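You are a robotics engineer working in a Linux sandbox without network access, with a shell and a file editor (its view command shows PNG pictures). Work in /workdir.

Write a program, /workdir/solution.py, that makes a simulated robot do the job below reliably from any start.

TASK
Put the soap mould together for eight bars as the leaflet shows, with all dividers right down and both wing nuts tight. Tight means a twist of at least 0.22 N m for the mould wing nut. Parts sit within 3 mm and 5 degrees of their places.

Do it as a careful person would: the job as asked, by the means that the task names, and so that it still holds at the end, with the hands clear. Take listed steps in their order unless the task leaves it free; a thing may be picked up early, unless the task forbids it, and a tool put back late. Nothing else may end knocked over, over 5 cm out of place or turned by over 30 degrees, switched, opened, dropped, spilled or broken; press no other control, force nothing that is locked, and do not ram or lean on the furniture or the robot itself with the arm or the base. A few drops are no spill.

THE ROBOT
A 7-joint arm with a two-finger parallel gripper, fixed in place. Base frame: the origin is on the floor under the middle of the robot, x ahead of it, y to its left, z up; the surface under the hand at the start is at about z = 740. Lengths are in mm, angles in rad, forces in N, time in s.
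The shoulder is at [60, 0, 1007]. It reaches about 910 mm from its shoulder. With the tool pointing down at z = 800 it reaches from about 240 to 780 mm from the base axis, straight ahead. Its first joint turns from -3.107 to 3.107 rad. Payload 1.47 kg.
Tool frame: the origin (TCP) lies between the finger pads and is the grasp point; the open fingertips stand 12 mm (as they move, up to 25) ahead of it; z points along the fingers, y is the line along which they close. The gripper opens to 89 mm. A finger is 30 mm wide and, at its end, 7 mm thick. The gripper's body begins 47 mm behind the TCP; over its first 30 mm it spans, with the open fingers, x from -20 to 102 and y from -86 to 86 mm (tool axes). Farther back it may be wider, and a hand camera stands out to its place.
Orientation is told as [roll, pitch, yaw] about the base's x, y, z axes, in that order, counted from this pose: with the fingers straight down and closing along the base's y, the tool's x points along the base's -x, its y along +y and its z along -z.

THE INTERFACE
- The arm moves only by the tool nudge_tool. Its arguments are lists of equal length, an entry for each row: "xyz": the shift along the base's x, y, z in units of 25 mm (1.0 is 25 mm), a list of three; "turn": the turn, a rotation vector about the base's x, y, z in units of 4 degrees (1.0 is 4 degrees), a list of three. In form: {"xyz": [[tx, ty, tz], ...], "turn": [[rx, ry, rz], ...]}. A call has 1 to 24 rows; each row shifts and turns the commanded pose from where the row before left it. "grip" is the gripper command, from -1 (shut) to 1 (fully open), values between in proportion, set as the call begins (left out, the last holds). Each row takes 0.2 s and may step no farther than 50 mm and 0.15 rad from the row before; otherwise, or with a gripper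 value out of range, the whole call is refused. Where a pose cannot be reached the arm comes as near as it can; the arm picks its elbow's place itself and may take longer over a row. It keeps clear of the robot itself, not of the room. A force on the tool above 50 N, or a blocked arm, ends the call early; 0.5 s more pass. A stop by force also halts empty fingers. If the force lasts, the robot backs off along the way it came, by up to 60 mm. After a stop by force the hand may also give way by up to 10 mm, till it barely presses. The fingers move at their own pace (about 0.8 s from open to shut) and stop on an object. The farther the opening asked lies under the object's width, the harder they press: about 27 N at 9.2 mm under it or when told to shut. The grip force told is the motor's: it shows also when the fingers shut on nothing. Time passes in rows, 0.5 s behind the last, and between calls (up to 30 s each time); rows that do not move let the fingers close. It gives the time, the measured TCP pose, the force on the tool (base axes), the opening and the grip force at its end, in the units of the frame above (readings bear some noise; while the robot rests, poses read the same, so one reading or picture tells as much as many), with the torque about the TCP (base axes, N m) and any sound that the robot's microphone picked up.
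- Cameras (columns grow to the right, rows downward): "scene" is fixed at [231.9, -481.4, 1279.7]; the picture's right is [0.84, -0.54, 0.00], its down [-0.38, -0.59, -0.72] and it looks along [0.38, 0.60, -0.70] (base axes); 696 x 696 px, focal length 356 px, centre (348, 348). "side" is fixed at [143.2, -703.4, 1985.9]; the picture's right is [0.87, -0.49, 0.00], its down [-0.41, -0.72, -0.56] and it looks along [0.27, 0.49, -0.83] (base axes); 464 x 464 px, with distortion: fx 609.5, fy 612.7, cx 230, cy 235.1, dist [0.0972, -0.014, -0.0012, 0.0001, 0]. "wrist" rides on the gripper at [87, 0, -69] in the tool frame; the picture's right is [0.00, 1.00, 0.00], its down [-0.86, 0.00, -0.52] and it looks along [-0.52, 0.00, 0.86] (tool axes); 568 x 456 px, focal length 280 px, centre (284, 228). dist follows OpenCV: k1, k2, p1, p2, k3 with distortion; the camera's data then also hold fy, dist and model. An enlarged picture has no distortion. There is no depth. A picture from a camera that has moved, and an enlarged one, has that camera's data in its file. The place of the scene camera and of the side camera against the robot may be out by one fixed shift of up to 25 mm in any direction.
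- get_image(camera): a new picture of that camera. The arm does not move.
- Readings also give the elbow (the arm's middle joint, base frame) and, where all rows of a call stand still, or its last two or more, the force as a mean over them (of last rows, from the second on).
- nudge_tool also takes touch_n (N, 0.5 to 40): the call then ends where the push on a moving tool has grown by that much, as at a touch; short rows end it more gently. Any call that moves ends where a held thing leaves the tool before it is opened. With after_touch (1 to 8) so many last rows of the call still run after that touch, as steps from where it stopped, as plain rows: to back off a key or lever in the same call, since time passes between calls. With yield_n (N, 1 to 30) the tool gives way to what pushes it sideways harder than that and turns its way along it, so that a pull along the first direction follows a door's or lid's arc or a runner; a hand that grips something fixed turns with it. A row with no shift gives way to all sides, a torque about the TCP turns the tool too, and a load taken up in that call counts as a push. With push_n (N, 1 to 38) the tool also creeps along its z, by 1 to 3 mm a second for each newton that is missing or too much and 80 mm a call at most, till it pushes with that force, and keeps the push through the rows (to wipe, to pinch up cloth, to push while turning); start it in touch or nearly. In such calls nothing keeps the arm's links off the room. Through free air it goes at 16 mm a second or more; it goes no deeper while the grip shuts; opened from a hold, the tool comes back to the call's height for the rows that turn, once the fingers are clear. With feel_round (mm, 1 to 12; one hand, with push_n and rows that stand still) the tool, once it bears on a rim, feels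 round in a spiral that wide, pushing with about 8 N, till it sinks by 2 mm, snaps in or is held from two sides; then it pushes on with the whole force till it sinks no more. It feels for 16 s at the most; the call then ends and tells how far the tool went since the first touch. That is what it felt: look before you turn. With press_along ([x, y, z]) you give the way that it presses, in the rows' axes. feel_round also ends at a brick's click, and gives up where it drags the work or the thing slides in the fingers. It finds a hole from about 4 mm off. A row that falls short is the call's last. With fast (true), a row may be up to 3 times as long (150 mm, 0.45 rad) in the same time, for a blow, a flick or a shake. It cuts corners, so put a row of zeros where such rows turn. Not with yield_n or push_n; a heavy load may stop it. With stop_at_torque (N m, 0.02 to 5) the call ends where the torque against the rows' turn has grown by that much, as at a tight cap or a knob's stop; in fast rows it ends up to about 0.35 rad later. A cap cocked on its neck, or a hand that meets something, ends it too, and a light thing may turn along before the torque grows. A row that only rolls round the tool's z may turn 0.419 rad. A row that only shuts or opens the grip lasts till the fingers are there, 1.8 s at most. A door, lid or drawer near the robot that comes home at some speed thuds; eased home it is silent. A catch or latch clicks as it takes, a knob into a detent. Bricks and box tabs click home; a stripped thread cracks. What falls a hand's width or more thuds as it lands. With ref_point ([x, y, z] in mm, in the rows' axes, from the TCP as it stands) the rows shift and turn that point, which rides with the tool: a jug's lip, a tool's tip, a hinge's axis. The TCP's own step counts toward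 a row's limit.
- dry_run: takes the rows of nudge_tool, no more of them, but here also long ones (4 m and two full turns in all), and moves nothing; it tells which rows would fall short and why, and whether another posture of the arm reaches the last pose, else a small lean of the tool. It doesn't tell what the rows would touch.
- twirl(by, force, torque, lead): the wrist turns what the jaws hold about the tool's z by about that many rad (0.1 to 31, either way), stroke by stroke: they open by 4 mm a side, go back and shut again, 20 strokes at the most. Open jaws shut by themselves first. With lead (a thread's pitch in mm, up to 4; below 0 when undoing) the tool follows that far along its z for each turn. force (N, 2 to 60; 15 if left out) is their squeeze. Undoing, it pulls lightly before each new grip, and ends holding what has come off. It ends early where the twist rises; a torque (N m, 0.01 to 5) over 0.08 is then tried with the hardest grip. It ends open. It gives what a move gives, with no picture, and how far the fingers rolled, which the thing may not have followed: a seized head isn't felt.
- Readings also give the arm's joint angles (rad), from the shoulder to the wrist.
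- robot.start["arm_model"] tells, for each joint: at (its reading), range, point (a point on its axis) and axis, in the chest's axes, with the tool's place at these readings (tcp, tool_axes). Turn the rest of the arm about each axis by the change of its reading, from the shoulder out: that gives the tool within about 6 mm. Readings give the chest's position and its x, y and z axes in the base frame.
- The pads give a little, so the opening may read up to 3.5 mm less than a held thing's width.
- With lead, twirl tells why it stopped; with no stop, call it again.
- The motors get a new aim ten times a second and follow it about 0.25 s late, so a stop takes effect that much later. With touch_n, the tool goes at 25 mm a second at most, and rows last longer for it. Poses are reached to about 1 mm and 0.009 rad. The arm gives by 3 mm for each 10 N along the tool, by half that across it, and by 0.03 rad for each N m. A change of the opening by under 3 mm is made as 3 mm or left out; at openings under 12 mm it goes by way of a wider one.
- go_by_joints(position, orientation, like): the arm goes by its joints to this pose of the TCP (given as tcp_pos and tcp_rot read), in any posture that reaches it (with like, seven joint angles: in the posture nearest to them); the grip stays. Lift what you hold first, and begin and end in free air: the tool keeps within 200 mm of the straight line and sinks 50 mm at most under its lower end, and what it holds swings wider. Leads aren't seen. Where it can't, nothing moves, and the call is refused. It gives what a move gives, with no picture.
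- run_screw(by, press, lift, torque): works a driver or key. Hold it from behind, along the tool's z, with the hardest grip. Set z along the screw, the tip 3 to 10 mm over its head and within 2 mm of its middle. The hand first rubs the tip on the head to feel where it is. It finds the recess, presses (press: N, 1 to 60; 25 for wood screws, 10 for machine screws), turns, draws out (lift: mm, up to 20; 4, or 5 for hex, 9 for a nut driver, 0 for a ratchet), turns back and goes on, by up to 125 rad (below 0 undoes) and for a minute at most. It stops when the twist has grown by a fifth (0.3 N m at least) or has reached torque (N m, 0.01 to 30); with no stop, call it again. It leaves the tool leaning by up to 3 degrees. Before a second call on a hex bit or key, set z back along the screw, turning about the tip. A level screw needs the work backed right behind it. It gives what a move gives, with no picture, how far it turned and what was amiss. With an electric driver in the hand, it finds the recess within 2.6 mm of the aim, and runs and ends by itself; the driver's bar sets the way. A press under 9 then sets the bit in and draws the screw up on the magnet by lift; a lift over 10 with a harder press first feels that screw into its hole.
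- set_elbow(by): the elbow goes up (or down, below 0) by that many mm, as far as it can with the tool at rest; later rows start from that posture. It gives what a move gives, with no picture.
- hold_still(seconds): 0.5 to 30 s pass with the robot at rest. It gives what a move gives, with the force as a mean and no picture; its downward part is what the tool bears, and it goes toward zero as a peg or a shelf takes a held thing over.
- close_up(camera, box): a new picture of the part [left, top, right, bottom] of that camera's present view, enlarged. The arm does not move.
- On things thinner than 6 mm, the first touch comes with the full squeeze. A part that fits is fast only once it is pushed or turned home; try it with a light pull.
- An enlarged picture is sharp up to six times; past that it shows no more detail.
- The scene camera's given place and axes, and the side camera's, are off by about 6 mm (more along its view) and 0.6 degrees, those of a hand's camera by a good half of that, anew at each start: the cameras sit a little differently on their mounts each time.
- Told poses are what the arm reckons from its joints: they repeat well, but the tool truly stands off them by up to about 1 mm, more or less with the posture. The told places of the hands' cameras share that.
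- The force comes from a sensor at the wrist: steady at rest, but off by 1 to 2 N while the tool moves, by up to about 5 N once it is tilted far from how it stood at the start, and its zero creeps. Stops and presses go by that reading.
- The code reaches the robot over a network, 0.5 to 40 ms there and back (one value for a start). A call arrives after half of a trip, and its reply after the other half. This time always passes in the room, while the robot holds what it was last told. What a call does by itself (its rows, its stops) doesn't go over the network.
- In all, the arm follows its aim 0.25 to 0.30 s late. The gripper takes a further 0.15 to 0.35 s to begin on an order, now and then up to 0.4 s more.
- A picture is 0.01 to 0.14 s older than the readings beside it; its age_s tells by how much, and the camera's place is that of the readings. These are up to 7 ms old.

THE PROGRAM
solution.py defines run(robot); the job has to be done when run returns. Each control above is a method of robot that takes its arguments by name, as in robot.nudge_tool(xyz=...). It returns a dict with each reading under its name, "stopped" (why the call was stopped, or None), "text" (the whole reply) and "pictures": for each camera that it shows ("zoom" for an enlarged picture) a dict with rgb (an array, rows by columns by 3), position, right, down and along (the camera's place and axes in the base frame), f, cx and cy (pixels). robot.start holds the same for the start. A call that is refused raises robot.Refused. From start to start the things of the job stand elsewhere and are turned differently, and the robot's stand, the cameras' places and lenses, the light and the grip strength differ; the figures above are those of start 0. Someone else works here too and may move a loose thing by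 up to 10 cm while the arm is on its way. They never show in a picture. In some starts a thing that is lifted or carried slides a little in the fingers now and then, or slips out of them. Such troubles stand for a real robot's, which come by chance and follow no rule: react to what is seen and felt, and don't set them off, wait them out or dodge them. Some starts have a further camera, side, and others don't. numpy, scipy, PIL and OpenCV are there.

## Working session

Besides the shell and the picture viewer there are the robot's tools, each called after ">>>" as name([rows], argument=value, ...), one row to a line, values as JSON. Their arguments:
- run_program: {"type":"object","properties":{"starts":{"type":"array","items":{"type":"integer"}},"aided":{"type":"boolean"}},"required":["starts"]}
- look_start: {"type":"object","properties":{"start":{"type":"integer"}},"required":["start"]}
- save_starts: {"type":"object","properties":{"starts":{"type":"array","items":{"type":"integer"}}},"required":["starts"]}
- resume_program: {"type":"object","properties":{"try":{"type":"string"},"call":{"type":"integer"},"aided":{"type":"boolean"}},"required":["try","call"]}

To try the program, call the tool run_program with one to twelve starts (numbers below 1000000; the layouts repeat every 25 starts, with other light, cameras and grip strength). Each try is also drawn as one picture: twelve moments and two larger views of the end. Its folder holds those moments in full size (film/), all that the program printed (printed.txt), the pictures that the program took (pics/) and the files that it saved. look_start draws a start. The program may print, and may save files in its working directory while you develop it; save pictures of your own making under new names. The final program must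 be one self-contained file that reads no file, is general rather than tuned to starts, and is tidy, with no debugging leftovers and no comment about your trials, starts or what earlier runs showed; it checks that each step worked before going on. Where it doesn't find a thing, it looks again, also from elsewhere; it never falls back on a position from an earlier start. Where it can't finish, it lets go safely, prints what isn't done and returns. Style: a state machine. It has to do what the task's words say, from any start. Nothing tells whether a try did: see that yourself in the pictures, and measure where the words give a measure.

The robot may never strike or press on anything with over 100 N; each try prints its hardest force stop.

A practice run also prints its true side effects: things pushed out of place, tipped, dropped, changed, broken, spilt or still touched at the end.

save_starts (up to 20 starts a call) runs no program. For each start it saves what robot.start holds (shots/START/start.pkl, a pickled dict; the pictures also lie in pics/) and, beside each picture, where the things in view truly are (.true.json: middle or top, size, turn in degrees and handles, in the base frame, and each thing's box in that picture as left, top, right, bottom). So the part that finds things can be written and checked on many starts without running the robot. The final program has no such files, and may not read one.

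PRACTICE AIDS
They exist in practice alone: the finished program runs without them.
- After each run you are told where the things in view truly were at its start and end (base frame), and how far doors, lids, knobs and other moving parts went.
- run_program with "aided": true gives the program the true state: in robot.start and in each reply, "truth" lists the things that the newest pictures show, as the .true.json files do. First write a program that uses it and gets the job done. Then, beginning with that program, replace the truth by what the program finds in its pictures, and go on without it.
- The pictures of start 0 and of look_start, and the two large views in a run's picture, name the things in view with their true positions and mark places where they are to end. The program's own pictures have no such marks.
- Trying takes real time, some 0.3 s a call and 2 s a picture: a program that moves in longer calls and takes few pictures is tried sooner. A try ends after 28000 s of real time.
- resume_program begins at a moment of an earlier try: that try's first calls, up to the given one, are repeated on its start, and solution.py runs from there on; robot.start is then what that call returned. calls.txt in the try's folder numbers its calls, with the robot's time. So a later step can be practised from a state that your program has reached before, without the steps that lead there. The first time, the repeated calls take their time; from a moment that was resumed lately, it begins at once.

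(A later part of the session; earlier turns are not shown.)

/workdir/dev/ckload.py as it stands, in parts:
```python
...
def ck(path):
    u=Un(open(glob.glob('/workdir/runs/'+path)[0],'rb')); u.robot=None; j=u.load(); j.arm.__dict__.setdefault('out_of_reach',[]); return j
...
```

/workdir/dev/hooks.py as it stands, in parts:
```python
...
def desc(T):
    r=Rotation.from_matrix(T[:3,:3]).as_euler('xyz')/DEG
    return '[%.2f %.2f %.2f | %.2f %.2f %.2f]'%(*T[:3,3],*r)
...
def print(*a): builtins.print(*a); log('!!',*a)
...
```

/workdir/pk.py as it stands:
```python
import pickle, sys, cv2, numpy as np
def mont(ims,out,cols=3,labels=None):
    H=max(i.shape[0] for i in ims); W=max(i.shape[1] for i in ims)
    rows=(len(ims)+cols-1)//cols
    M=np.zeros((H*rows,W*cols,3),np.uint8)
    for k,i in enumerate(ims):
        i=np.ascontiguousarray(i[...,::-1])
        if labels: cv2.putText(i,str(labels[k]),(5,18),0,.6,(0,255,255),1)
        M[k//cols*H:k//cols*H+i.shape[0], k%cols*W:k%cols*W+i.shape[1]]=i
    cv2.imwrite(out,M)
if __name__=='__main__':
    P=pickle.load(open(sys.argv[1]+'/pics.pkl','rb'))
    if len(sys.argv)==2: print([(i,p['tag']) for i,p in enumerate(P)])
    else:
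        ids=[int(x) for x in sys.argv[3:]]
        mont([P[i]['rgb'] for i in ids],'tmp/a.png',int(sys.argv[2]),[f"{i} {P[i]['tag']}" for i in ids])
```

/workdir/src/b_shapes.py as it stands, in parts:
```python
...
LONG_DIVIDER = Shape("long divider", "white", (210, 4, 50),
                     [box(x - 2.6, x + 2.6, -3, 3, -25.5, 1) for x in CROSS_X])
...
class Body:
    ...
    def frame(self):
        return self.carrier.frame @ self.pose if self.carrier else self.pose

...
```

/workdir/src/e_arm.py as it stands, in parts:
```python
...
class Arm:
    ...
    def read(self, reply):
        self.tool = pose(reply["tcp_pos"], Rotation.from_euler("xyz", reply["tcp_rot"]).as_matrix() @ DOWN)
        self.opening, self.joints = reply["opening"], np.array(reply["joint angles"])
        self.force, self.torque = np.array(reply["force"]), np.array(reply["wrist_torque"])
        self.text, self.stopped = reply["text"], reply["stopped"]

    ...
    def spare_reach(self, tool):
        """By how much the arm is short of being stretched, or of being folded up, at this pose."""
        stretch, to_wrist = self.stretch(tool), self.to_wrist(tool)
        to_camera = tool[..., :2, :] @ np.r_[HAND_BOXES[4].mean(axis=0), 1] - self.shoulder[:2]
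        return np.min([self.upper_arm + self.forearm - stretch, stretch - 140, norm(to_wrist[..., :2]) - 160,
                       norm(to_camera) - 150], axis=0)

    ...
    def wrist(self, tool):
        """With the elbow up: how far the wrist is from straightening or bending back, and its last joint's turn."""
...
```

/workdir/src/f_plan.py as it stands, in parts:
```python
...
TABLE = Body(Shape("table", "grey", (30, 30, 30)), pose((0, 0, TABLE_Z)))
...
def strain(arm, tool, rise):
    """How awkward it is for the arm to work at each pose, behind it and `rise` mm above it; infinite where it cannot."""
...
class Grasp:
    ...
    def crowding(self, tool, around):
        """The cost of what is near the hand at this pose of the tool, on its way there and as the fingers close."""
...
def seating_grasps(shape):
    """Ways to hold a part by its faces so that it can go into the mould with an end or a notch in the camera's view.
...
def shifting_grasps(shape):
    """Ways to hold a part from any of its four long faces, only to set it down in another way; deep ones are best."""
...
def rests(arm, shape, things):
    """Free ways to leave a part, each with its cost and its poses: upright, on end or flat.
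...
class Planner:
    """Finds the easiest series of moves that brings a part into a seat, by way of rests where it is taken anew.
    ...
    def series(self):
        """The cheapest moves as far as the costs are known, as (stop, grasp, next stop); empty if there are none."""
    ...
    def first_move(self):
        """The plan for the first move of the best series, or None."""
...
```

View /workdir/runs/034_start55/film.png

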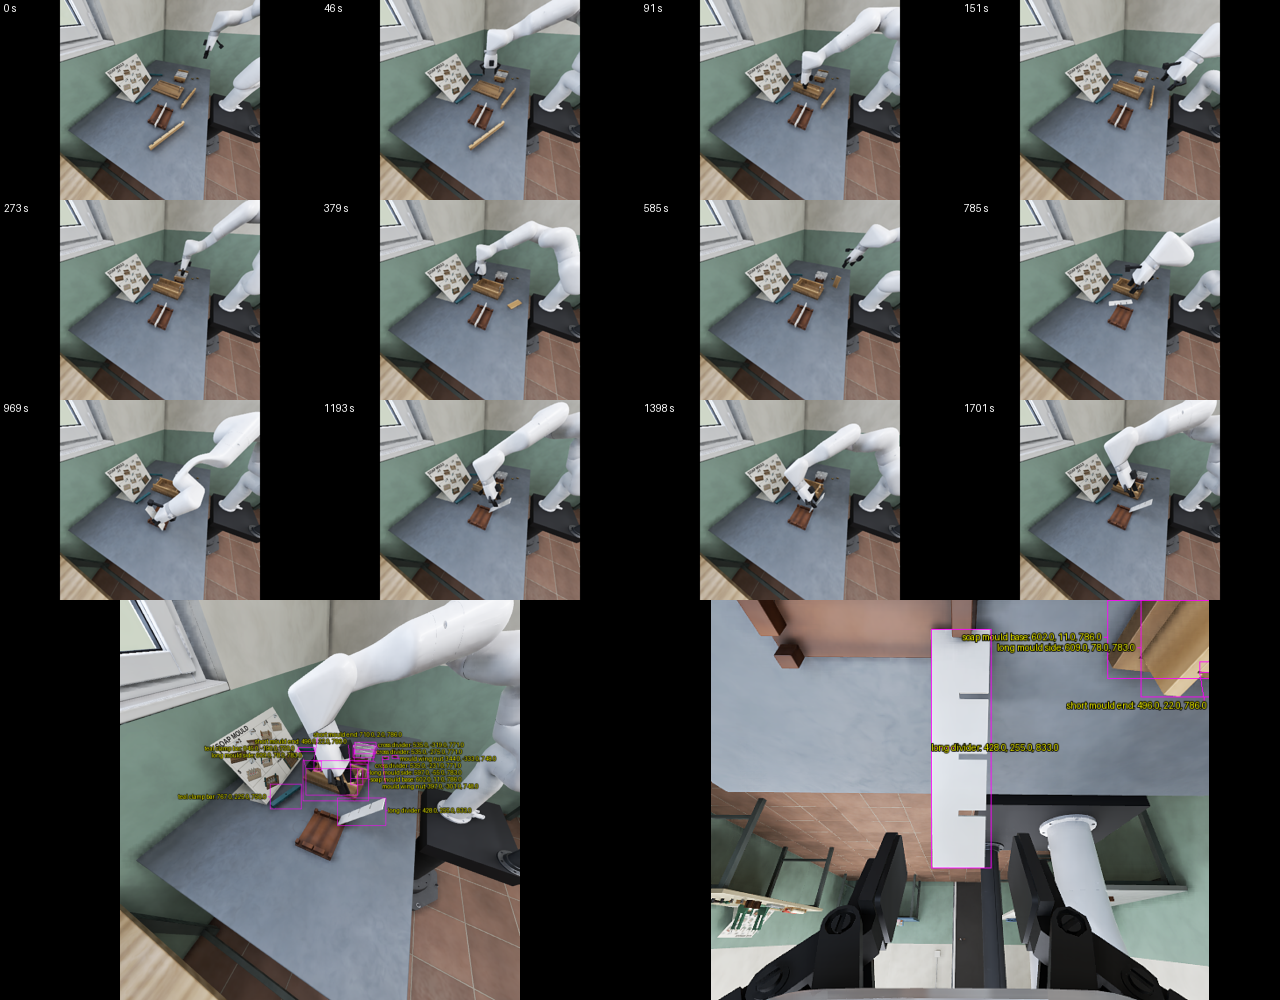

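```bash
cd /workdir; grep -E "^(== approach|== slide|DROP|!!|== search)|best v\[[0-9]+, [0-9]+\] LD" runs/034_start55/log.txt | cut -c1-130 | tail -52; ls runs/034_start55 | tr '\n' ' '
```

```text
== slide #419
!! Setback: a long divider has no room round it for the fingers
  best v[73, 74] LD 11/339 e0 [622.01 225.43 754.88 | -63.12 0.02 31.65] d[-0.14 -7.57 -1.39 20.01  1.54 -0.39]
!! Setback: a long divider is not where it was
== search #433
== approach #447 LD c14.1 [541.62 383.59 831.94 | 90.00 -53.82 -0.05]
  best v[82, 83] LD 96/380 e15 [544.75 386.57 825.27 | 86.49 -55.20 3.36] d[-3.53 -6.46 -2.98 -0.74  1.93  1.43]
!! Setback: a long divider is not where it was
== search #483
== approach #500 LD c6.2 [429.24 229.68 831.94 | -90.00 -53.82 179.95]
  best v[91, 92] LD 108/381 e22 [423.37 233.62 833.21 | -85.24 -49.31 175.81] d[ 4.5   3.99 -3.94  1.51  2.76  4.4 ]
!! Setback: a long divider is not where it was
== search #529
== approach #544 LD c6.2 [541.62 383.59 831.94 | 90.00 -53.82 -0.05]
  best v[100, 101] LD 27/382 e4 [548.45 379.34 825.03 | 108.02 -54.19 3.69] d[-1.54 -9.6   4.25 21.04  2.24  0.02]
!! Setback: a long divider is not where it was
== search #574
== approach #591 LD c14.1 [541.62 383.59 831.94 | -90.00 53.82 179.95]
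!! Setback: the part has left the fingers
== search #607
== approach #621 LD c15.9 [429.24 229.68 831.94 | -90.00 -53.82 179.95]
  best v[115, 116] LD 377/388 e102 [431.67 228.92 833.35 | -89.31 -55.93 179.97] d[-0.29 -2.8   0.76  0.7  -0.02 -2.11]
== approach #649 LD c6.2 [429.24 229.68 831.94 | -90.00 -53.82 179.95]
  best v[120, 121] LD 358/386 e86 [432.39 229.74 833.73 | -90.11 -56.52 -179.85] d[-0.41 -3.6  -0.06  0.05 -0.11 -2.69]
== approach #677 LD c6.2 [429.24 229.68 831.94 | -90.00 -53.82 179.95]
  best v[125, 126] LD 369/386 e96 [433.07 229.60 833.57 | -89.90 -56.49 -179.76] d[-0.94 -4.06  0.08  0.33 -0.16 -2.66]
== approach #705 LD c6.2 [429.24 229.68 831.94 | -90.00 -53.82 179.95]
  best v[130, 131] LD 353/386 e87 [432.49 230.07 833.63 | -90.15 -56.58 179.99] d[-0.55 -3.62 -0.39 -0.12 -0.02 -2.76]
== approach #733 LD c6.2 [429.24 229.68 831.94 | -90.00 -53.82 179.95]
  best v[135, 136] LD 104/380 e17 [420.33 234.47 837.33 | -85.48 -47.69 176.56] d[ 9.62  4.01 -4.78  1.89  2.39  6.04]
!! Setback: a long divider is not where it was
== search #760
== approach #773 LD c6.2 [541.62 383.59 831.94 | -90.00 53.82 179.95]
  best v[144, 145] LD 91/400 e19 [532.18 383.74 839.23 | -63.92 51.80 -170.84] d[ -0.32 -11.92  -0.14  18.72  -5.9   -0.71]
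!! Setback: a long divider is not where it was
== search #814
== approach #829 LD c6.2 [429.24 229.68 831.94 | -90.00 -53.82 179.95]
  best v[153, 154] LD 370/387 e96 [432.75 229.41 834.01 | -90.03 -56.47 179.92] d[-0.4  -4.05  0.26 -0.06  0.02 -2.65]
== approach #855 LD c6.2 [429.24 229.68 831.94 | -90.00 -53.82 179.95]
  best v[158, 159] LD 363/386 e94 [432.64 230.20 833.88 | -89.98 -56.54 179.92] d[-0.44 -3.89 -0.52 -0.01  0.02 -2.72]
== approach #882 LD c6.2 [429.24 229.68 831.94 | -90.00 -53.82 179.95]
  best v[163, 164] LD 374/386 e100 [429.26 230.14 833.18 | -90.00 -54.38 179.83] d[ 0.99 -0.75 -0.46 -0.11  0.08 -0.56]
== approach #909 LD c6.2 [429.24 229.68 831.94 | -90.00 -53.82 179.95]
  best v[168, 169] LD 368/387 e95 [432.72 229.84 833.91 | -89.68 -56.48 -179.97] d[-0.46 -3.97 -0.16  0.38 -0.05 -2.66]
== approach #937 LD c6.2 [429.24 229.68 831.94 | -90.00 -53.82 179.95]
  best v[173, 174] LD 361/386 e86 [432.75 230.35 834.53 | -90.09 -56.36 -179.96] d[ 0.02 -4.36 -0.67 -0.02 -0.05 -2.53]
== approach #966 LD c6.2 [429.24 229.68 831.94 | -90.00 -53.82 179.95]
  best v[178, 179] LD 364/386 e92 [432.30 230.10 833.63 | -89.87 -56.24 179.85] d[-0.44 -3.47 -0.42  0.05  0.06 -2.42]
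== approach #994 LD c6.2 [429.24 229.68 831.94 | -90.00 -53.82 179.95]
  best v[183, 184] LD 372/386 e97 [432.08 230.35 833.16 | -90.09 -56.27 -179.90] d[-0.69 -3.01 -0.67  0.03 -0.08 -2.45]
== approach #1020 LD c6.2 [429.24 229.68 831.94 | -90.00 -53.82 179.95]
!! Not done: the long divider, a cross divider, a cross divider, a cross divider, a clamp bar, a clamp bar, a wing nut, a wing nut
calls.txt ck_1020_choose.pkl ck_122_choose.pkl ck_132_carry.pkl ck_154_choose.pkl ck_162_carry.pkl ck_165_recover.pkl ck_169_search.pkl ck_182_choose.pkl ck_192_carry.pkl ck_227_choose.pkl ck_239_recover.pkl ck_243_search.pkl ck_257_choose.pkl ck_267_recover.pkl ck_271_search.pkl ck_284_choose.pkl ck_295_recover.pkl ck_299_search.pkl ck_313_choose.pkl ck_343_choose.pkl ck_351_carry.pkl ck_36_choose.pkl ck_386_choose.pkl ck_399_carry.pkl ck_402_recover.pkl ck_406_search.pkl ck_419_choose.pkl ck_433_search.pkl ck_447_choose.pkl ck_45_carry.pkl ck_483_search.pkl ck_500_choose.pkl ck_529_search.pkl ck_544_choose.pkl ck_574_search.pkl ck_591_choose.pkl ck_603_recover.pkl ck_607_search.pkl ck_621_choose.pkl ck_649_choose.pkl ck_677_choose.pkl ck_68_choose.pkl ck_705_choose.pkl ck_733_choose.pkl ck_760_search.pkl ck_76_carry.pkl ck_773_choose.pkl ck_77_recover.pkl ck_814_search.pkl ck_81_search.pkl ck_829_choose.pkl ck_855_choose.pkl ck_882_choose.pkl ck_909_choose.pkl ck_937_choose.pkl ck_966_choose.pkl ck_994_choose.pkl film film.png log.txt pics printed.txt solution.py views.pkl 
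```

```bash
cd /workdir; cat /tmp/t.py; cat > /tmp/v.py <<'E'
exec(open('/workdir/dev/ckload.py').read())
j=ck('034_start55/ck_677_choose.pkl')
part=[p for p in j.loose if p.shape is LONG_DIVIDER][0]; seats=[s for s in j.seats if s.shape is LONG_DIVIDER]
shape, around = part.shape, [t for t in j.things if t is not part]
grasps = seating_grasps(shape) + shifting_grasps(shape)
pl = Planner(j.arm, j.base, [part], seats, around, grasps, list(rests(j.arm, shape, around)))
pl.costs[0, :len(seating_grasps(shape))] = math.inf
pl.first_move()
for s,g,e in pl.series():
    G_=grasps[g]; fr,h=pl.tools[s]; fr2,h2=pl.tools[e]
    builtins.print(s,e,'seating' if G_.for_seating else 'shift','c%.1f'%G_.cost,'take',desc(fr@h[g]),pl.costs[s,g],'set',desc(fr2@h2[g]),pl.costs[e,g], 'rest',desc(fr2))
    if s:
        t=part.frame@G_.symmetry@G_.closing
        builtins.print('   real',desc(t),strain(j.arm,t,40),j.arm.wrist(t),j.arm.spare_reach(t),G_.crowding(t,set(around)-{TABLE}),math.degrees(math.acos(-t[2,2])))
builtins.print(j.arm.out_of_reach)
E
python3 /tmp/v.py
```

```text
exec(open('/workdir/dev/ckload.py').read())
def pl(j):
    j.misses=[]; t=time.time(); s=j.choose(); p=j.plan
    if isinstance(p,Plan): print(s.__name__,'%.1fs'%(time.time()-t),ab(p.part.shape),desc(p.part.pose),'tool',desc(p.part.pose@p.grasp.symmetry@p.grasp.closing),'d',p.grasp.depth,'seat' if p.seat else desc(p.rest[-1]))
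    else: print(s.__name__,'%.1fs'%(time.time()-t),p and p.way)
    return s
def chain(path):
    j=ck(path); print(path)
    for k in range(5):
        s=pl(j); p=j.plan
        if isinstance(p,Slide): p.part.pose=shift(*p.way)@p.part.pose
        elif not p or p.seat: break
        else: p.part.pose=p.rest[-1]
for c in ('030_start10/ck_146_choose.pkl','030_start1/ck_109_choose.pkl','030_start8/ck_95_choose.pkl','030_start9/ck_482_choose.pkl','028_start1/ck_65_choose.pkl'): chain(c)
0 111 shift c6.2 take [437.63 254.72 850.05 | -179.93 28.52 0.09] 0.036182266 set [433.75 254.68 848.47 | 180.00 25.82 -0.05] 0.037491467 rest [429.24 229.68 831.94 | -90.00 -53.82 179.95]
111 104 seating c5.3 take [433.39 228.70 826.27 | -125.93 43.20 -46.68] 7.8699665 set [509.70 338.64 788.33 | -139.23 -25.33 69.71] 0.17267397 rest [509.11 331.62 787.54 | -36.18 0.00 -90.05]
   real [436.27 228.77 827.87 | -128.64 45.06 -48.46] 6.202642878926307 (np.float64(0.21818000365775791), np.float64(0.6369343862866634)) 106.88058047863782 1.2758259855989138 63.828437936762946
104 165 seating c0.0 take [507.02 311.62 784.70 | 143.82 -0.00 -90.05] 1.4211782 set [622.48 10.00 808.75 | 179.94 0.07 -5.32] 0.01124998 rest [602.57 11.86 812.29 | 0.06 -0.07 174.68]
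   real [421.35 233.22 850.41 | 89.89 -56.52 -179.85] inf (np.float64(0.8467595928885292), np.float64(3.786337379804314)) 178.54764151092763 0.7862525057460257 90.06216057128785
[]
```

```bash
cd /workdir; for r in "447 483" "500 529" "544 574"; do set -- $r; W=130 ./lg runs/034_start55 | sed -n "/== approach #$1/,/== search #$2/p" | grep -v " s by"; done
```

```text
== approach #447 LD c14.1 [541.62 383.59 831.94 | 90.00 -53.82 -0.05]
 #448 n1 grip=0.44 p 502.2 249.0 982.0 F 0.0 -0.4 0.1 M 0.05 0.01 0.04 o64.0 e -0.0 -0.2 0.1
 #449 n5 p 556.4 180.3 837.6 F 0.0 -0.1 0.4 M 0.02 -0.01 0.01 o64.0 e 0.6 0.2 0.4
 #450 n1 p 555.1 179.7 821.3 F -0.1 -0.3 0.3 M 0.03 0.01 0.01 o64.0 e -0.7 -0.4 0.8
 #451 n1 p 556.1 180.1 819.8 F 0.1 -0.3 0.2 M 0.03 0.02 0.01 o64.0 e 0.3 -0.0 -0.7
 best v[79] LD 181/181 e56 [583.36 226.37 741.80 | 89.88 -0.14 -148.26] d[-0.08 -0.2 -0.15 -0.12 -0.01 0.14]
== take #452
 #453 n2 p 559.8 182.4 802.0 F -0.1 -0.6 0.3 M 0.07 0.00 0.03 o64.0 e 0.3 0.3 0.2
 #454 n10 touch=5 p 566.0 186.2 764.8 F 0.0 -0.5 0.3 M 0.06 0.01 0.02 o64.0 e -0.0 0.0 -0.3
 #455 n1 grip=-1.0 p 566.4 186.8 765.6 F 0.5 -1.4 2.5 M 0.06 0.03 0.02 o50.0 e 0.4 0.6 0.5
 #456 n5 touch=15 p 565.8 186.4 790.0 F -0.1 -0.3 -0.2 M 0.03 0.00 0.00 o50.0 e -0.2 0.2 -0.1
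== put_down #456
 fit v[80] LD* 141/153 e55 d[-0.16 -0.84 0.17 -0.01 0.24 0.12]
 #458 n24 p 526.5 292.0 953.3 F 0.1 -0.2 -0.1 M 0.03 0.03 -0.01 o50.0 
 #459 n20 p 503.2 408.7 953.1 F -0.2 -0.4 -0.4 M 0.02 -0.01 0.07 o50.0 e -0.0 0.1 -0.8
 #460 n2 p 502.7 408.8 916.0 F -0.4 -0.2 -0.3 M 0.00 0.00 0.04 o50.0 e -0.5 0.2 0.1
 fit v[81] LD* 0/0 e0 d[0. 0 0. 0 0. 0.]
 #462 n1 p 503.2 408.9 913.3 F 0.0 -0.3 -0.2 M 0.01 0.05 0.06 o50.0 e -0.0 0.3 -0.6
 #463 n11 touch=2.5 p 503.3 409.1 908.8 F 0.0 -0.2 0.2 M 0.00 0.00 0.04 o50.0 TOUCH5: e 0.1 0.5 0.0
 #464 n4 p 503.2 408.9 921.0 F -0.1 -0.2 -0.1 M 0.00 0.03 0.04 o50.0 e -0.0 0.3 0.2
 #465 n3 p 500.5 409.1 913.6 F -0.1 -0.4 -0.3 M 0.02 0.02 0.07 o50.0 e 0.1 0.5 -0.3
 #466 n11 touch=2.5 p 500.3 408.9 892.4 F -1.0 0.0 0.0 M 0.04 0.14 0.05 o50.0 e -0.1 0.3 -0.5
 #467 n18 touch=2 p 500.2 408.5 890.4 F 0.0 -0.1 0.7 M 0.01 0.06 0.02 o50.0 TOUCH7: e -0.2 -0.1 0.0
 #468 n8 touch=2 p 531.4 409.2 883.2 F -0.3 -0.3 -0.2 M 0.02 0.00 0.05 o50.0 e -0.3 0.6 0.5
 #469 n1 p 531.8 409.1 883.4 F 0.1 -0.3 -0.1 M 0.02 0.04 0.04 o50.0 e 0.1 0.5 0.2
 #470 n1 grip=0.44 p 531.8 409.0 883.4 F 0.0 -0.2 0.2 M 0.01 0.03 0.04 o64.0 e 0.1 0.4 0.2
 #471 n6 p 492.4 408.5 921.3 F -0.1 -0.2 0.2 M 0.02 0.02 0.03 o64.0 e 0.0 -0.1 -0.3
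== inspect #471
 #472 n1 grip=1.0 p 492.2 408.5 921.4 F -0.2 -0.2 0.2 M 0.02 0.01 0.03 o88.8 e -0.2 -0.1 -0.2
 #473 n24 p 474.7 278.7 999.7 F -0.2 -0.3 0.1 M 0.04 -0.02 0.02 o88.8 
 #474 n2 p 537.7 321.8 999.4 F -0.1 -0.2 0.1 M 0.01 0.01 0.01 o88.8 e -0.4 0.4 -0.4
 #476 n1 p 538.9 321.8 999.8 F -0.3 -0.3 0.2 M 0.02 -0.03 0.02 o88.8 e 0.8 0.4 0.0
 #477 n1 p 538.0 321.1 1000.0 F -0.2 -0.3 0.2 M 0.02 -0.02 0.02 o88.8 e -0.1 -0.3 0.2
 #479 n7 p 452.7 420.9 1000.3 F -0.2 -0.3 0.0 M 0.04 -0.03 0.02 o88.8 e -0.4 -0.2 0.5
 #481 n1 p 453.7 422.0 1000.2 F -0.4 -0.4 0.2 M 0.03 -0.04 0.01 o88.8 e 0.6 0.9 0.4
 #482 n1 p 453.0 420.6 999.2 F -0.4 -0.3 0.0 M 0.04 -0.05 0.01 o88.8 e -0.1 -0.5 -0.6
 best v[82, 83] LD 96/380 e15 [544.75 386.57 825.27 | 86.49 -55.20 3.36] d[-3.53 -6.46 -2.98 -0.74 1.93 1.43]
!! Setback: a long divider is not where it was
== search #483
== approach #500 LD c6.2 [429.24 229.68 831.94 | -90.00 -53.82 179.95]
 #501 n1 grip=0.44 p 406.3 406.0 981.3 F -0.5 -0.3 0.2 M 0.03 -0.05 0.00 o64.0 e 0.1 0.3 -0.6
 #502 n10 p 552.9 410.0 836.6 F -0.2 -0.1 0.1 M 0.00 -0.02 0.01 o64.0 e 0.4 0.7 -0.7
 #503 n1 p 552.8 409.6 826.7 F 0.0 -0.2 0.2 M 0.02 0.01 0.02 o64.0 e 0.3 0.3 -0.9
 #504 n1 p 552.6 409.8 827.9 F -0.2 -0.3 0.2 M 0.02 -0.01 0.02 o64.0 e 0.1 0.5 0.3
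 best v[88] LD 196/208 e58 [589.13 383.55 765.81 | -89.91 -0.05 179.89] d[-0.06 -0.1 0.52 -0.08 0.1 -0.07]
== take #505
 #506 n2 p 562.0 408.9 811.1 F -0.4 -0.2 0.2 M 0.03 -0.02 0.02 o64.0 e 0.4 0.2 0.1
 #507 n9 touch=5 p 578.4 408.4 779.3 F -0.2 -0.4 0.3 M 0.05 0.00 0.04 o64.0 e -0.1 -0.2 0.1
 #508 n1 grip=-1.0 p 578.3 408.4 779.5 F -0.2 -0.3 0.3 M 0.02 0.00 0.03 o50.0 e -0.2 -0.2 0.3
 #509 n5 touch=15 p 578.9 408.4 803.9 F 0.0 -0.2 -0.3 M 0.01 0.03 0.02 o50.0 e 0.4 -0.2 -0.3
== put_down #509
 fit v[89] LD* 138/146 e50 d[0.06 0.13 -0.01 0 -0.06 0.11]
 #511 n16 p 465.0 254.6 926.4 F -0.2 -0.4 -0.1 M 0.04 -0.07 -0.04 o50.0 e -0.2 -0.1 -0.6
 #512 n2 p 465.0 254.7 887.9 F -0.3 -0.3 -0.2 M 0.04 -0.06 -0.03 o50.0 e -0.2 0.0 -1.1
 #513 n1 p 464.8 254.4 888.5 F -0.4 -0.3 -0.1 M 0.04 -0.08 -0.03 o50.0 e -0.4 -0.3 -0.5
 fit v[90] LD* 0/0 e0 d[0. 0 0. 0 0. 0.]
 #515 n1 p 464.9 254.6 887.4 F -0.4 -0.4 -0.1 M 0.04 -0.09 -0.05 o50.0 e -0.3 -0.1 0.4
 #516 n11 touch=2.5 p 465.7 254.3 866.4 F 1.4 0.2 0.2 M 0.10 -0.29 -0.03 o50.0 e 0.5 -0.4 0.4
 #517 n18 touch=2 p 465.2 254.3 862.7 F 0.1 -0.3 0.6 M 0.08 -0.12 -0.03 o50.0 TOUCH8: e -0.0 -0.4 0.0
 #518 n8 touch=2 p 465.7 254.7 863.0 F 0.4 -0.4 -0.1 M 0.04 -0.13 -0.04 o50.0 TOUCH2: e 0.2 0.0 -0.8
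 #519 n1 p 465.7 254.8 863.2 F 0.2 -0.4 0.0 M 0.04 -0.11 -0.03 o50.0 e 0.2 0.1 0.2
 #520 n1 grip=0.44 p 465.9 254.7 863.0 F -0.3 -0.4 0.3 M 0.04 -0.07 -0.03 o64.0 e 0.4 0.0 0.0
 #521 n7 p 503.3 254.2 902.2 F -0.2 -0.4 0.1 M 0.04 -0.04 -0.04 o64.0 e -0.3 -0.5 -0.5
== inspect #521
 #522 n1 grip=1.0 p 504.3 254.8 903.4 F -0.4 -0.5 0.2 M 0.05 -0.08 -0.05 o88.8 e 0.7 0.1 0.7
 #523 n15 p 416.6 169.6 1000.7 F -0.3 0.0 -0.2 M 0.01 -0.04 0.00 o88.8 e 0.3 -0.4 0.9
 #524 n1 p 416.8 169.8 1000.7 F -0.2 -0.1 0.1 M 0.00 -0.01 0.01 o88.8 e 0.5 -0.2 0.9
 #525 n1 p 416.3 170.7 999.6 F -0.2 0.0 0.2 M 0.00 -0.01 0.00 o88.8 e 0.0 0.7 -0.2
 #527 n6 p 344.1 274.5 1000.2 F -0.4 -0.3 0.3 M 0.03 -0.03 0.01 o88.8 e 0.5 0.0 0.4
 #528 n1 p 344.0 274.4 999.7 F -0.4 -0.3 0.3 M 0.03 -0.04 0.01 o88.8 e 0.4 -0.1 -0.1
 best v[91, 92] LD 108/381 e22 [423.37 233.62 833.21 | -85.24 -49.31 175.81] d[4.5 3.99 -3.94 1.51 2.76 4.4]
!! Setback: a long divider is not where it was
== search #529
== approach #544 LD c6.2 [541.62 383.59 831.94 | 90.00 -53.82 -0.05]
 #545 n1 grip=0.44 p 299.8 276.4 984.7 F -0.5 -0.1 0.2 M 0.00 -0.05 -0.01 o64.0 e -0.1 -0.3 -0.6
 #546 n10 p 415.0 255.5 837.4 F -0.5 -0.3 0.4 M 0.04 -0.09 -0.01 o64.0 e -0.5 0.9 0.5
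 #548 n1 p 415.6 254.1 821.1 F -0.3 -0.2 0.2 M 0.03 -0.06 -0.01 o64.0 e 0.1 -0.5 0.0
 best v[97] LD 187/208 e49 [389.06 229.12 756.47 | 89.94 -7.20 0.19] d[1.88 1.2 0.17 0.14 0.01 -0.17]
 best v[97] LD 208/208 e70 [387.06 229.12 755.61 | 90.03 -7.37 0.18] d[-2.08 -0.6 -0.01 0.09 -0.01 0.17]
== take #549
 #550 n2 p 408.6 253.7 803.2 F -0.3 -0.1 0.4 M 0.02 -0.06 0.00 o64.0 e 0.0 -0.5 -0.8
 #551 n10 touch=5 p 396.0 253.8 769.6 F -0.3 -0.3 0.3 M 0.03 -0.05 -0.01 o64.0 e 0.1 -0.3 -0.7
 #552 n1 grip=-1.0 p 396.0 253.7 769.8 F -0.4 -0.3 0.8 M 0.04 -0.13 -0.01 o50.0 e 0.1 -0.4 -0.5
 #553 n5 touch=15 p 396.1 253.8 794.9 F -0.1 -0.3 -0.5 M 0.03 0.01 -0.01 o50.0 e 0.2 -0.3 -0.4
== put_down #553
 fit v[98] LD* 144/157 e43 d[2.02 0.26 -0.05 0.01 0.21 -0.08]
 #555 n15 p 506.3 408.3 924.5 F -0.2 0.0 0.0 M -0.02 0.02 0.01 o50.0 e 0.1 -0.2 -0.2
 #556 n2 p 506.8 407.5 886.0 F -0.2 -0.1 -0.3 M 0.00 0.01 0.03 o50.0 e 0.6 -1.0 -0.7
 #557 n1 p 505.9 408.7 885.8 F -0.2 -0.1 -0.1 M 0.00 0.03 0.02 o50.0 e -0.3 0.2 -0.9
 fit v[99] LD* 32/34 e32 d[-1.85 0.31 -0.01 0 0.01 -0.06]
 #559 n1 p 507.1 408.9 886.5 F -0.1 0.0 -0.2 M 0.00 0.02 0.01 o50.0 e 0.0 0.4 0.1
 #560 n11 touch=2.5 p 507.1 408.8 865.5 F -0.1 -0.1 -0.2 M 0.00 0.02 0.02 o50.0 e 0.0 0.3 0.1
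 #561 n18 touch=2 p 507.0 408.8 860.9 F 0.2 0.0 0.7 M -0.01 0.04 0.02 o50.0 TOUCH10: e -0.1 0.3 0.0
 #562 n8 touch=2 p 528.2 407.8 854.7 F 0.0 -0.1 0.1 M 0.00 0.04 0.01 o50.0 TOUCH8: e -0.0 -0.7 -0.0
 #563 n1 p 527.7 408.2 854.6 F -0.2 0.1 -0.1 M -0.02 0.00 0.00 o50.0 e -0.5 -0.3 -0.1
 #564 n1 grip=0.44 p 527.8 408.2 854.6 F -0.3 0.0 0.4 M 0.00 0.00 0.01 o64.0 e -0.4 -0.3 -0.1
 #565 n7 p 498.2 408.4 901.3 F -0.2 -0.1 0.2 M 0.00 0.00 0.01 o64.0 e -1.0 -0.0 -0.1
== inspect #565
 #566 n1 grip=1.0 p 499.2 408.6 901.3 F -0.2 0.0 0.4 M -0.01 0.01 0.01 o88.8 e -0.0 0.2 -0.1
 #567 n11 p 537.4 321.3 1000.1 F -0.3 -0.2 0.3 M 0.00 -0.03 0.00 o88.8 e -0.7 -0.1 0.3
 #569 n1 p 538.2 321.9 1000.1 F -0.2 -0.5 0.3 M 0.06 -0.01 0.04 o88.8 e 0.1 0.5 0.3
 #571 n7 p 453.4 421.9 999.6 F -0.5 -0.2 0.3 M 0.01 -0.04 -0.01 o88.8 e 0.3 0.8 -0.2
 #573 n1 p 453.5 421.2 1000.2 F -0.1 -0.6 0.2 M 0.05 0.00 0.02 o88.8 e 0.4 0.1 0.4
 best v[100, 101] LD 27/382 e4 [548.45 379.34 825.03 | 108.02 -54.19 3.69] d[-1.54 -9.6 4.25 21.04 2.24 0.02]
!! Setback: a long divider is not where it was
== search #574
```

```bash
cd /workdir; cat src/b_shapes.py | sed -n 1,146p
```

```text
# ---------------------------------------------------------------- shapes of the parts

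class Shape:
    """A board with box-shaped cut-outs: its solid boxes and points along its outer edges."""

    def __init__(self, name, colour, size, cuts=(), extras=(), top=0.0):
        self.name, self.colour, self.size = name, colour, np.array(size, float)
        length, width, height = size
        self.bounds = box(-length / 2, length / 2, -width / 2, width / 2, top - height, top)
        self.solids = [self.bounds]
        for cut in cuts:
            self.solids = [rest for solid in self.solids for rest in self._without(solid, cut)]
        self._sample_edges()
        self.middle = self.bounds.mean(axis=0)
        self.solids = np.array(self.solids + list(extras))
        self.hull = np.array([self.bounds] + list(extras))

    @staticmethod
    def _without(solid, cut):
        if np.any(cut[0] >= solid[1]) or np.any(cut[1] <= solid[0]):
            return [solid]
        pieces, core = [], solid.copy()
        for axis, end in itertools.product((2, 1, 0), (0, 1)):
            if core[0, axis] < cut[end, axis] < core[1, axis]:
                piece = core.copy()
                piece[1 - end, axis] = core[end, axis] = cut[end, axis]
                pieces.append(piece)
        return pieces

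    def _filled(self, point):
        return any(np.all(point > solid[0]) and np.all(point < solid[1]) for solid in self.solids)

    def _sample_edges(self):
        """Edge points with their direction, the normals of both faces and the length they stand for."""
        marks = [np.unique([solid[:, axis] for solid in self.solids]) for axis in range(3)]
        samples = []
        for along, first, second in ((0, 1, 2), (1, 2, 0), (2, 0, 1)):
            way, one, two = np.eye(3)[[along, first, second]]
            for p, q in itertools.product(marks[first], marks[second]):
                for start, stop in zip(marks[along], marks[along][1:]):
                    middle = way * (start + stop) / 2 + one * p + two * q
                    filled = [(a, b) for a in (-1, 1) for b in (-1, 1)
                              if self._filled(middle + 0.01 * (a * one + b * two))]
                    if len(filled) != 1 or stop - start < 3:
                        continue
                    span = stop - start - 2.4
                    count = max(3, int(span / 3))
                    for offset in (np.arange(count) + 0.5) / count - 0.5:
                        samples.append((middle + way * span * offset, way,
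                                        -filled[0][0] * one, -filled[0][1] * two))
        self.points, self.ways, self.face_a, self.face_b = map(np.array, zip(*samples))

    def add_hole(self, radius):
        """Adds the rim of a round hole in the middle of the top face."""
        angles = np.linspace(0, 2 * math.pi, 20, endpoint=False)
        out = np.c_[np.cos(angles), np.sin(angles), 0 * angles]
        self.points = np.r_[self.points, radius * out]
        self.ways = np.r_[self.ways, np.cross(EZ, out)]
        self.face_a = np.r_[self.face_a, np.tile(EZ, (len(out), 1))]
        self.face_b = np.r_[self.face_b, -out]
        return self


TABLE_Z = 740.0
BASE_HEIGHT = 21.0
GROOVE_Y, GROOVE_DEPTH = 67.0, 6.0
WALL_HEIGHT = 50.0
END_X = 107.8
CROSS_X = (-52.0, 0.0, 52.0)
STUD_X, STUD_HEIGHT = 122.0, 72.0
BAR_THICKNESS = 12.0

BASE = Shape("base", "dull wood", (292, 184, BASE_HEIGHT),
             [box(-134.6, 134.6, y - 7.6, y + 7.6, -GROOVE_DEPTH, 1) for y in (-GROOVE_Y, GROOVE_Y)],
             [box(x - 3, x + 3, -3, 3, 0, STUD_HEIGHT) for x in (-STUD_X, STUD_X)])
SIDE = Shape("long side", "wood", (268, 14, 56),
             [box(x - 6.6, x + 6.6, 2, 8, -57, 1) for x in (-END_X, END_X)]
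             + [box(x - 2.6, x + 2.6, 2, 8, -57, 1) for x in CROSS_X])
END = Shape("short end", "wood", (129, 12, 50), [box(-2.6, 2.6, 2, 7, -51, 1)])
LONG_DIVIDER = Shape("long divider", "white", (210, 4, 50),
                     [box(x - 2.6, x + 2.6, -3, 3, -25.5, 1) for x in CROSS_X])
CROSS_DIVIDER = Shape("cross divider", "white", (129, 4, 50), [box(-2.6, 2.6, -3, 3, -51, -24.5)])
BAR = Shape("clamp bar", "teal", (172, 24, 20),
            [box(-75, 75, -13, 13, -21, -BAR_THICKNESS)]).add_hole(3.9)
HUB_RADIUS, HUB_HEIGHT, WING_SPAN, TIP_HEIGHT = 7.8, 9.5, 34.0, 13.2
NUT = Shape("wing nut", "brass", (WING_SPAN, 2 * HUB_RADIUS, 18.6), top=18.6)
WING_OUTLINE = ((6, 2.4), (12.1, 4.1), (17, 11), (17, 15.4), (14, 18.6), (10.2, 17.6), (5.8, 9.6))
NUT_PIECES = [np.array([(HUB_RADIUS * math.cos(a), HUB_RADIUS * math.sin(a), z)
                        for a in np.arange(0, 360, 15) * DEG for z in (0, HUB_HEIGHT)])] + [
    np.array([(side * x, y, z) for x, z in WING_OUTLINE for y in (-1.4, 1.4)]) for side in (-1, 1)]
LEAFLET = Shape("leaflet", "printed white", (430, 10, 10), extras=[box(-215, 215, 0, 305, -30, 0)])
LEAFLET_SLOPE = 62 * DEG
RACK_FLOOR, PEG_HEIGHT = 6.0, 16.0
LONG_RACK = Shape("rack", "red", (180, 140, RACK_FLOOR), extras=[
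    box(x - 7.5, x + 7.5, -70, 70, 0, PEG_HEIGHT) for x in (-79, 79)])
SHORT_RACK = Shape("rack", "red", (100, 212, RACK_FLOOR), extras=[
    box(x - 7.5, x + 7.5, -106, 106, 0, PEG_HEIGHT) for x in (-40, 40)])
WIDE_SLOTS = {LONG_RACK: (77.0, 50.0, 15.0), SHORT_RACK: (38.0, 88.0, 12.8)}  # x, y and width
DIVIDERS = (LONG_DIVIDER, CROSS_DIVIDER)


def turned_over(shape, axis, angle=math.pi):
    """A turn of the shape about an axis through its middle."""
    return shift(*shape.middle) @ spin(axis * angle) @ shift(*-shape.middle)


def symmetries(shape):
    """The turns that leave a board looking the same."""
    return np.eye(4), turned_over(shape, EY if shape in (SIDE, END) else EZ)


@dataclass(eq=False)
class Body:
    """A thing and its pose: in the room, on the body that carries it, or in the tool frame while it is held."""
    shape: Shape
    pose: np.ndarray
    held: bool = False
    carrier: "Body" = None

    @property
    def frame(self):
        return self.carrier.frame @ self.pose if self.carrier else self.pose

    @property
    def middle(self):
        return apply(self.frame, self.shape.middle)


def fingertip_reach(opening):
    """How far the fingertips stand ahead of the TCP; the fingers swing on links."""
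    return math.sqrt(55 ** 2 - (opening / 2 - 9.5) ** 2) - 30.0


def finger_boxes(opening):
    """Fingers and their links in the tool frame."""
    tip, half = fingertip_reach(opening), opening / 2
    pieces = ((15.5, 7, 0, 39), (9, 13, 9, 39), (15, 19, 39, 52), (13, 35, 50, 62), (13, 51, 59, 95))
    return np.array([box(-x, x, side * half, side * (half + y), tip - z0, tip - z1)
                     for side in (-1, 1) for x, y, z0, z1 in pieces])


HAND_BOXES = np.array([box(-25, 25, -52, 52, -90, -47), box(-37, 37, -52, 52, -150, -90),
                       box(-56, -30, -16, 16, -117, -80), box(37, 80, -6, 6, -125, -90),
                       box(74, 108, -15, 15, -97, -64), box(-42, 42, -52, 52, -300, -150)])
```

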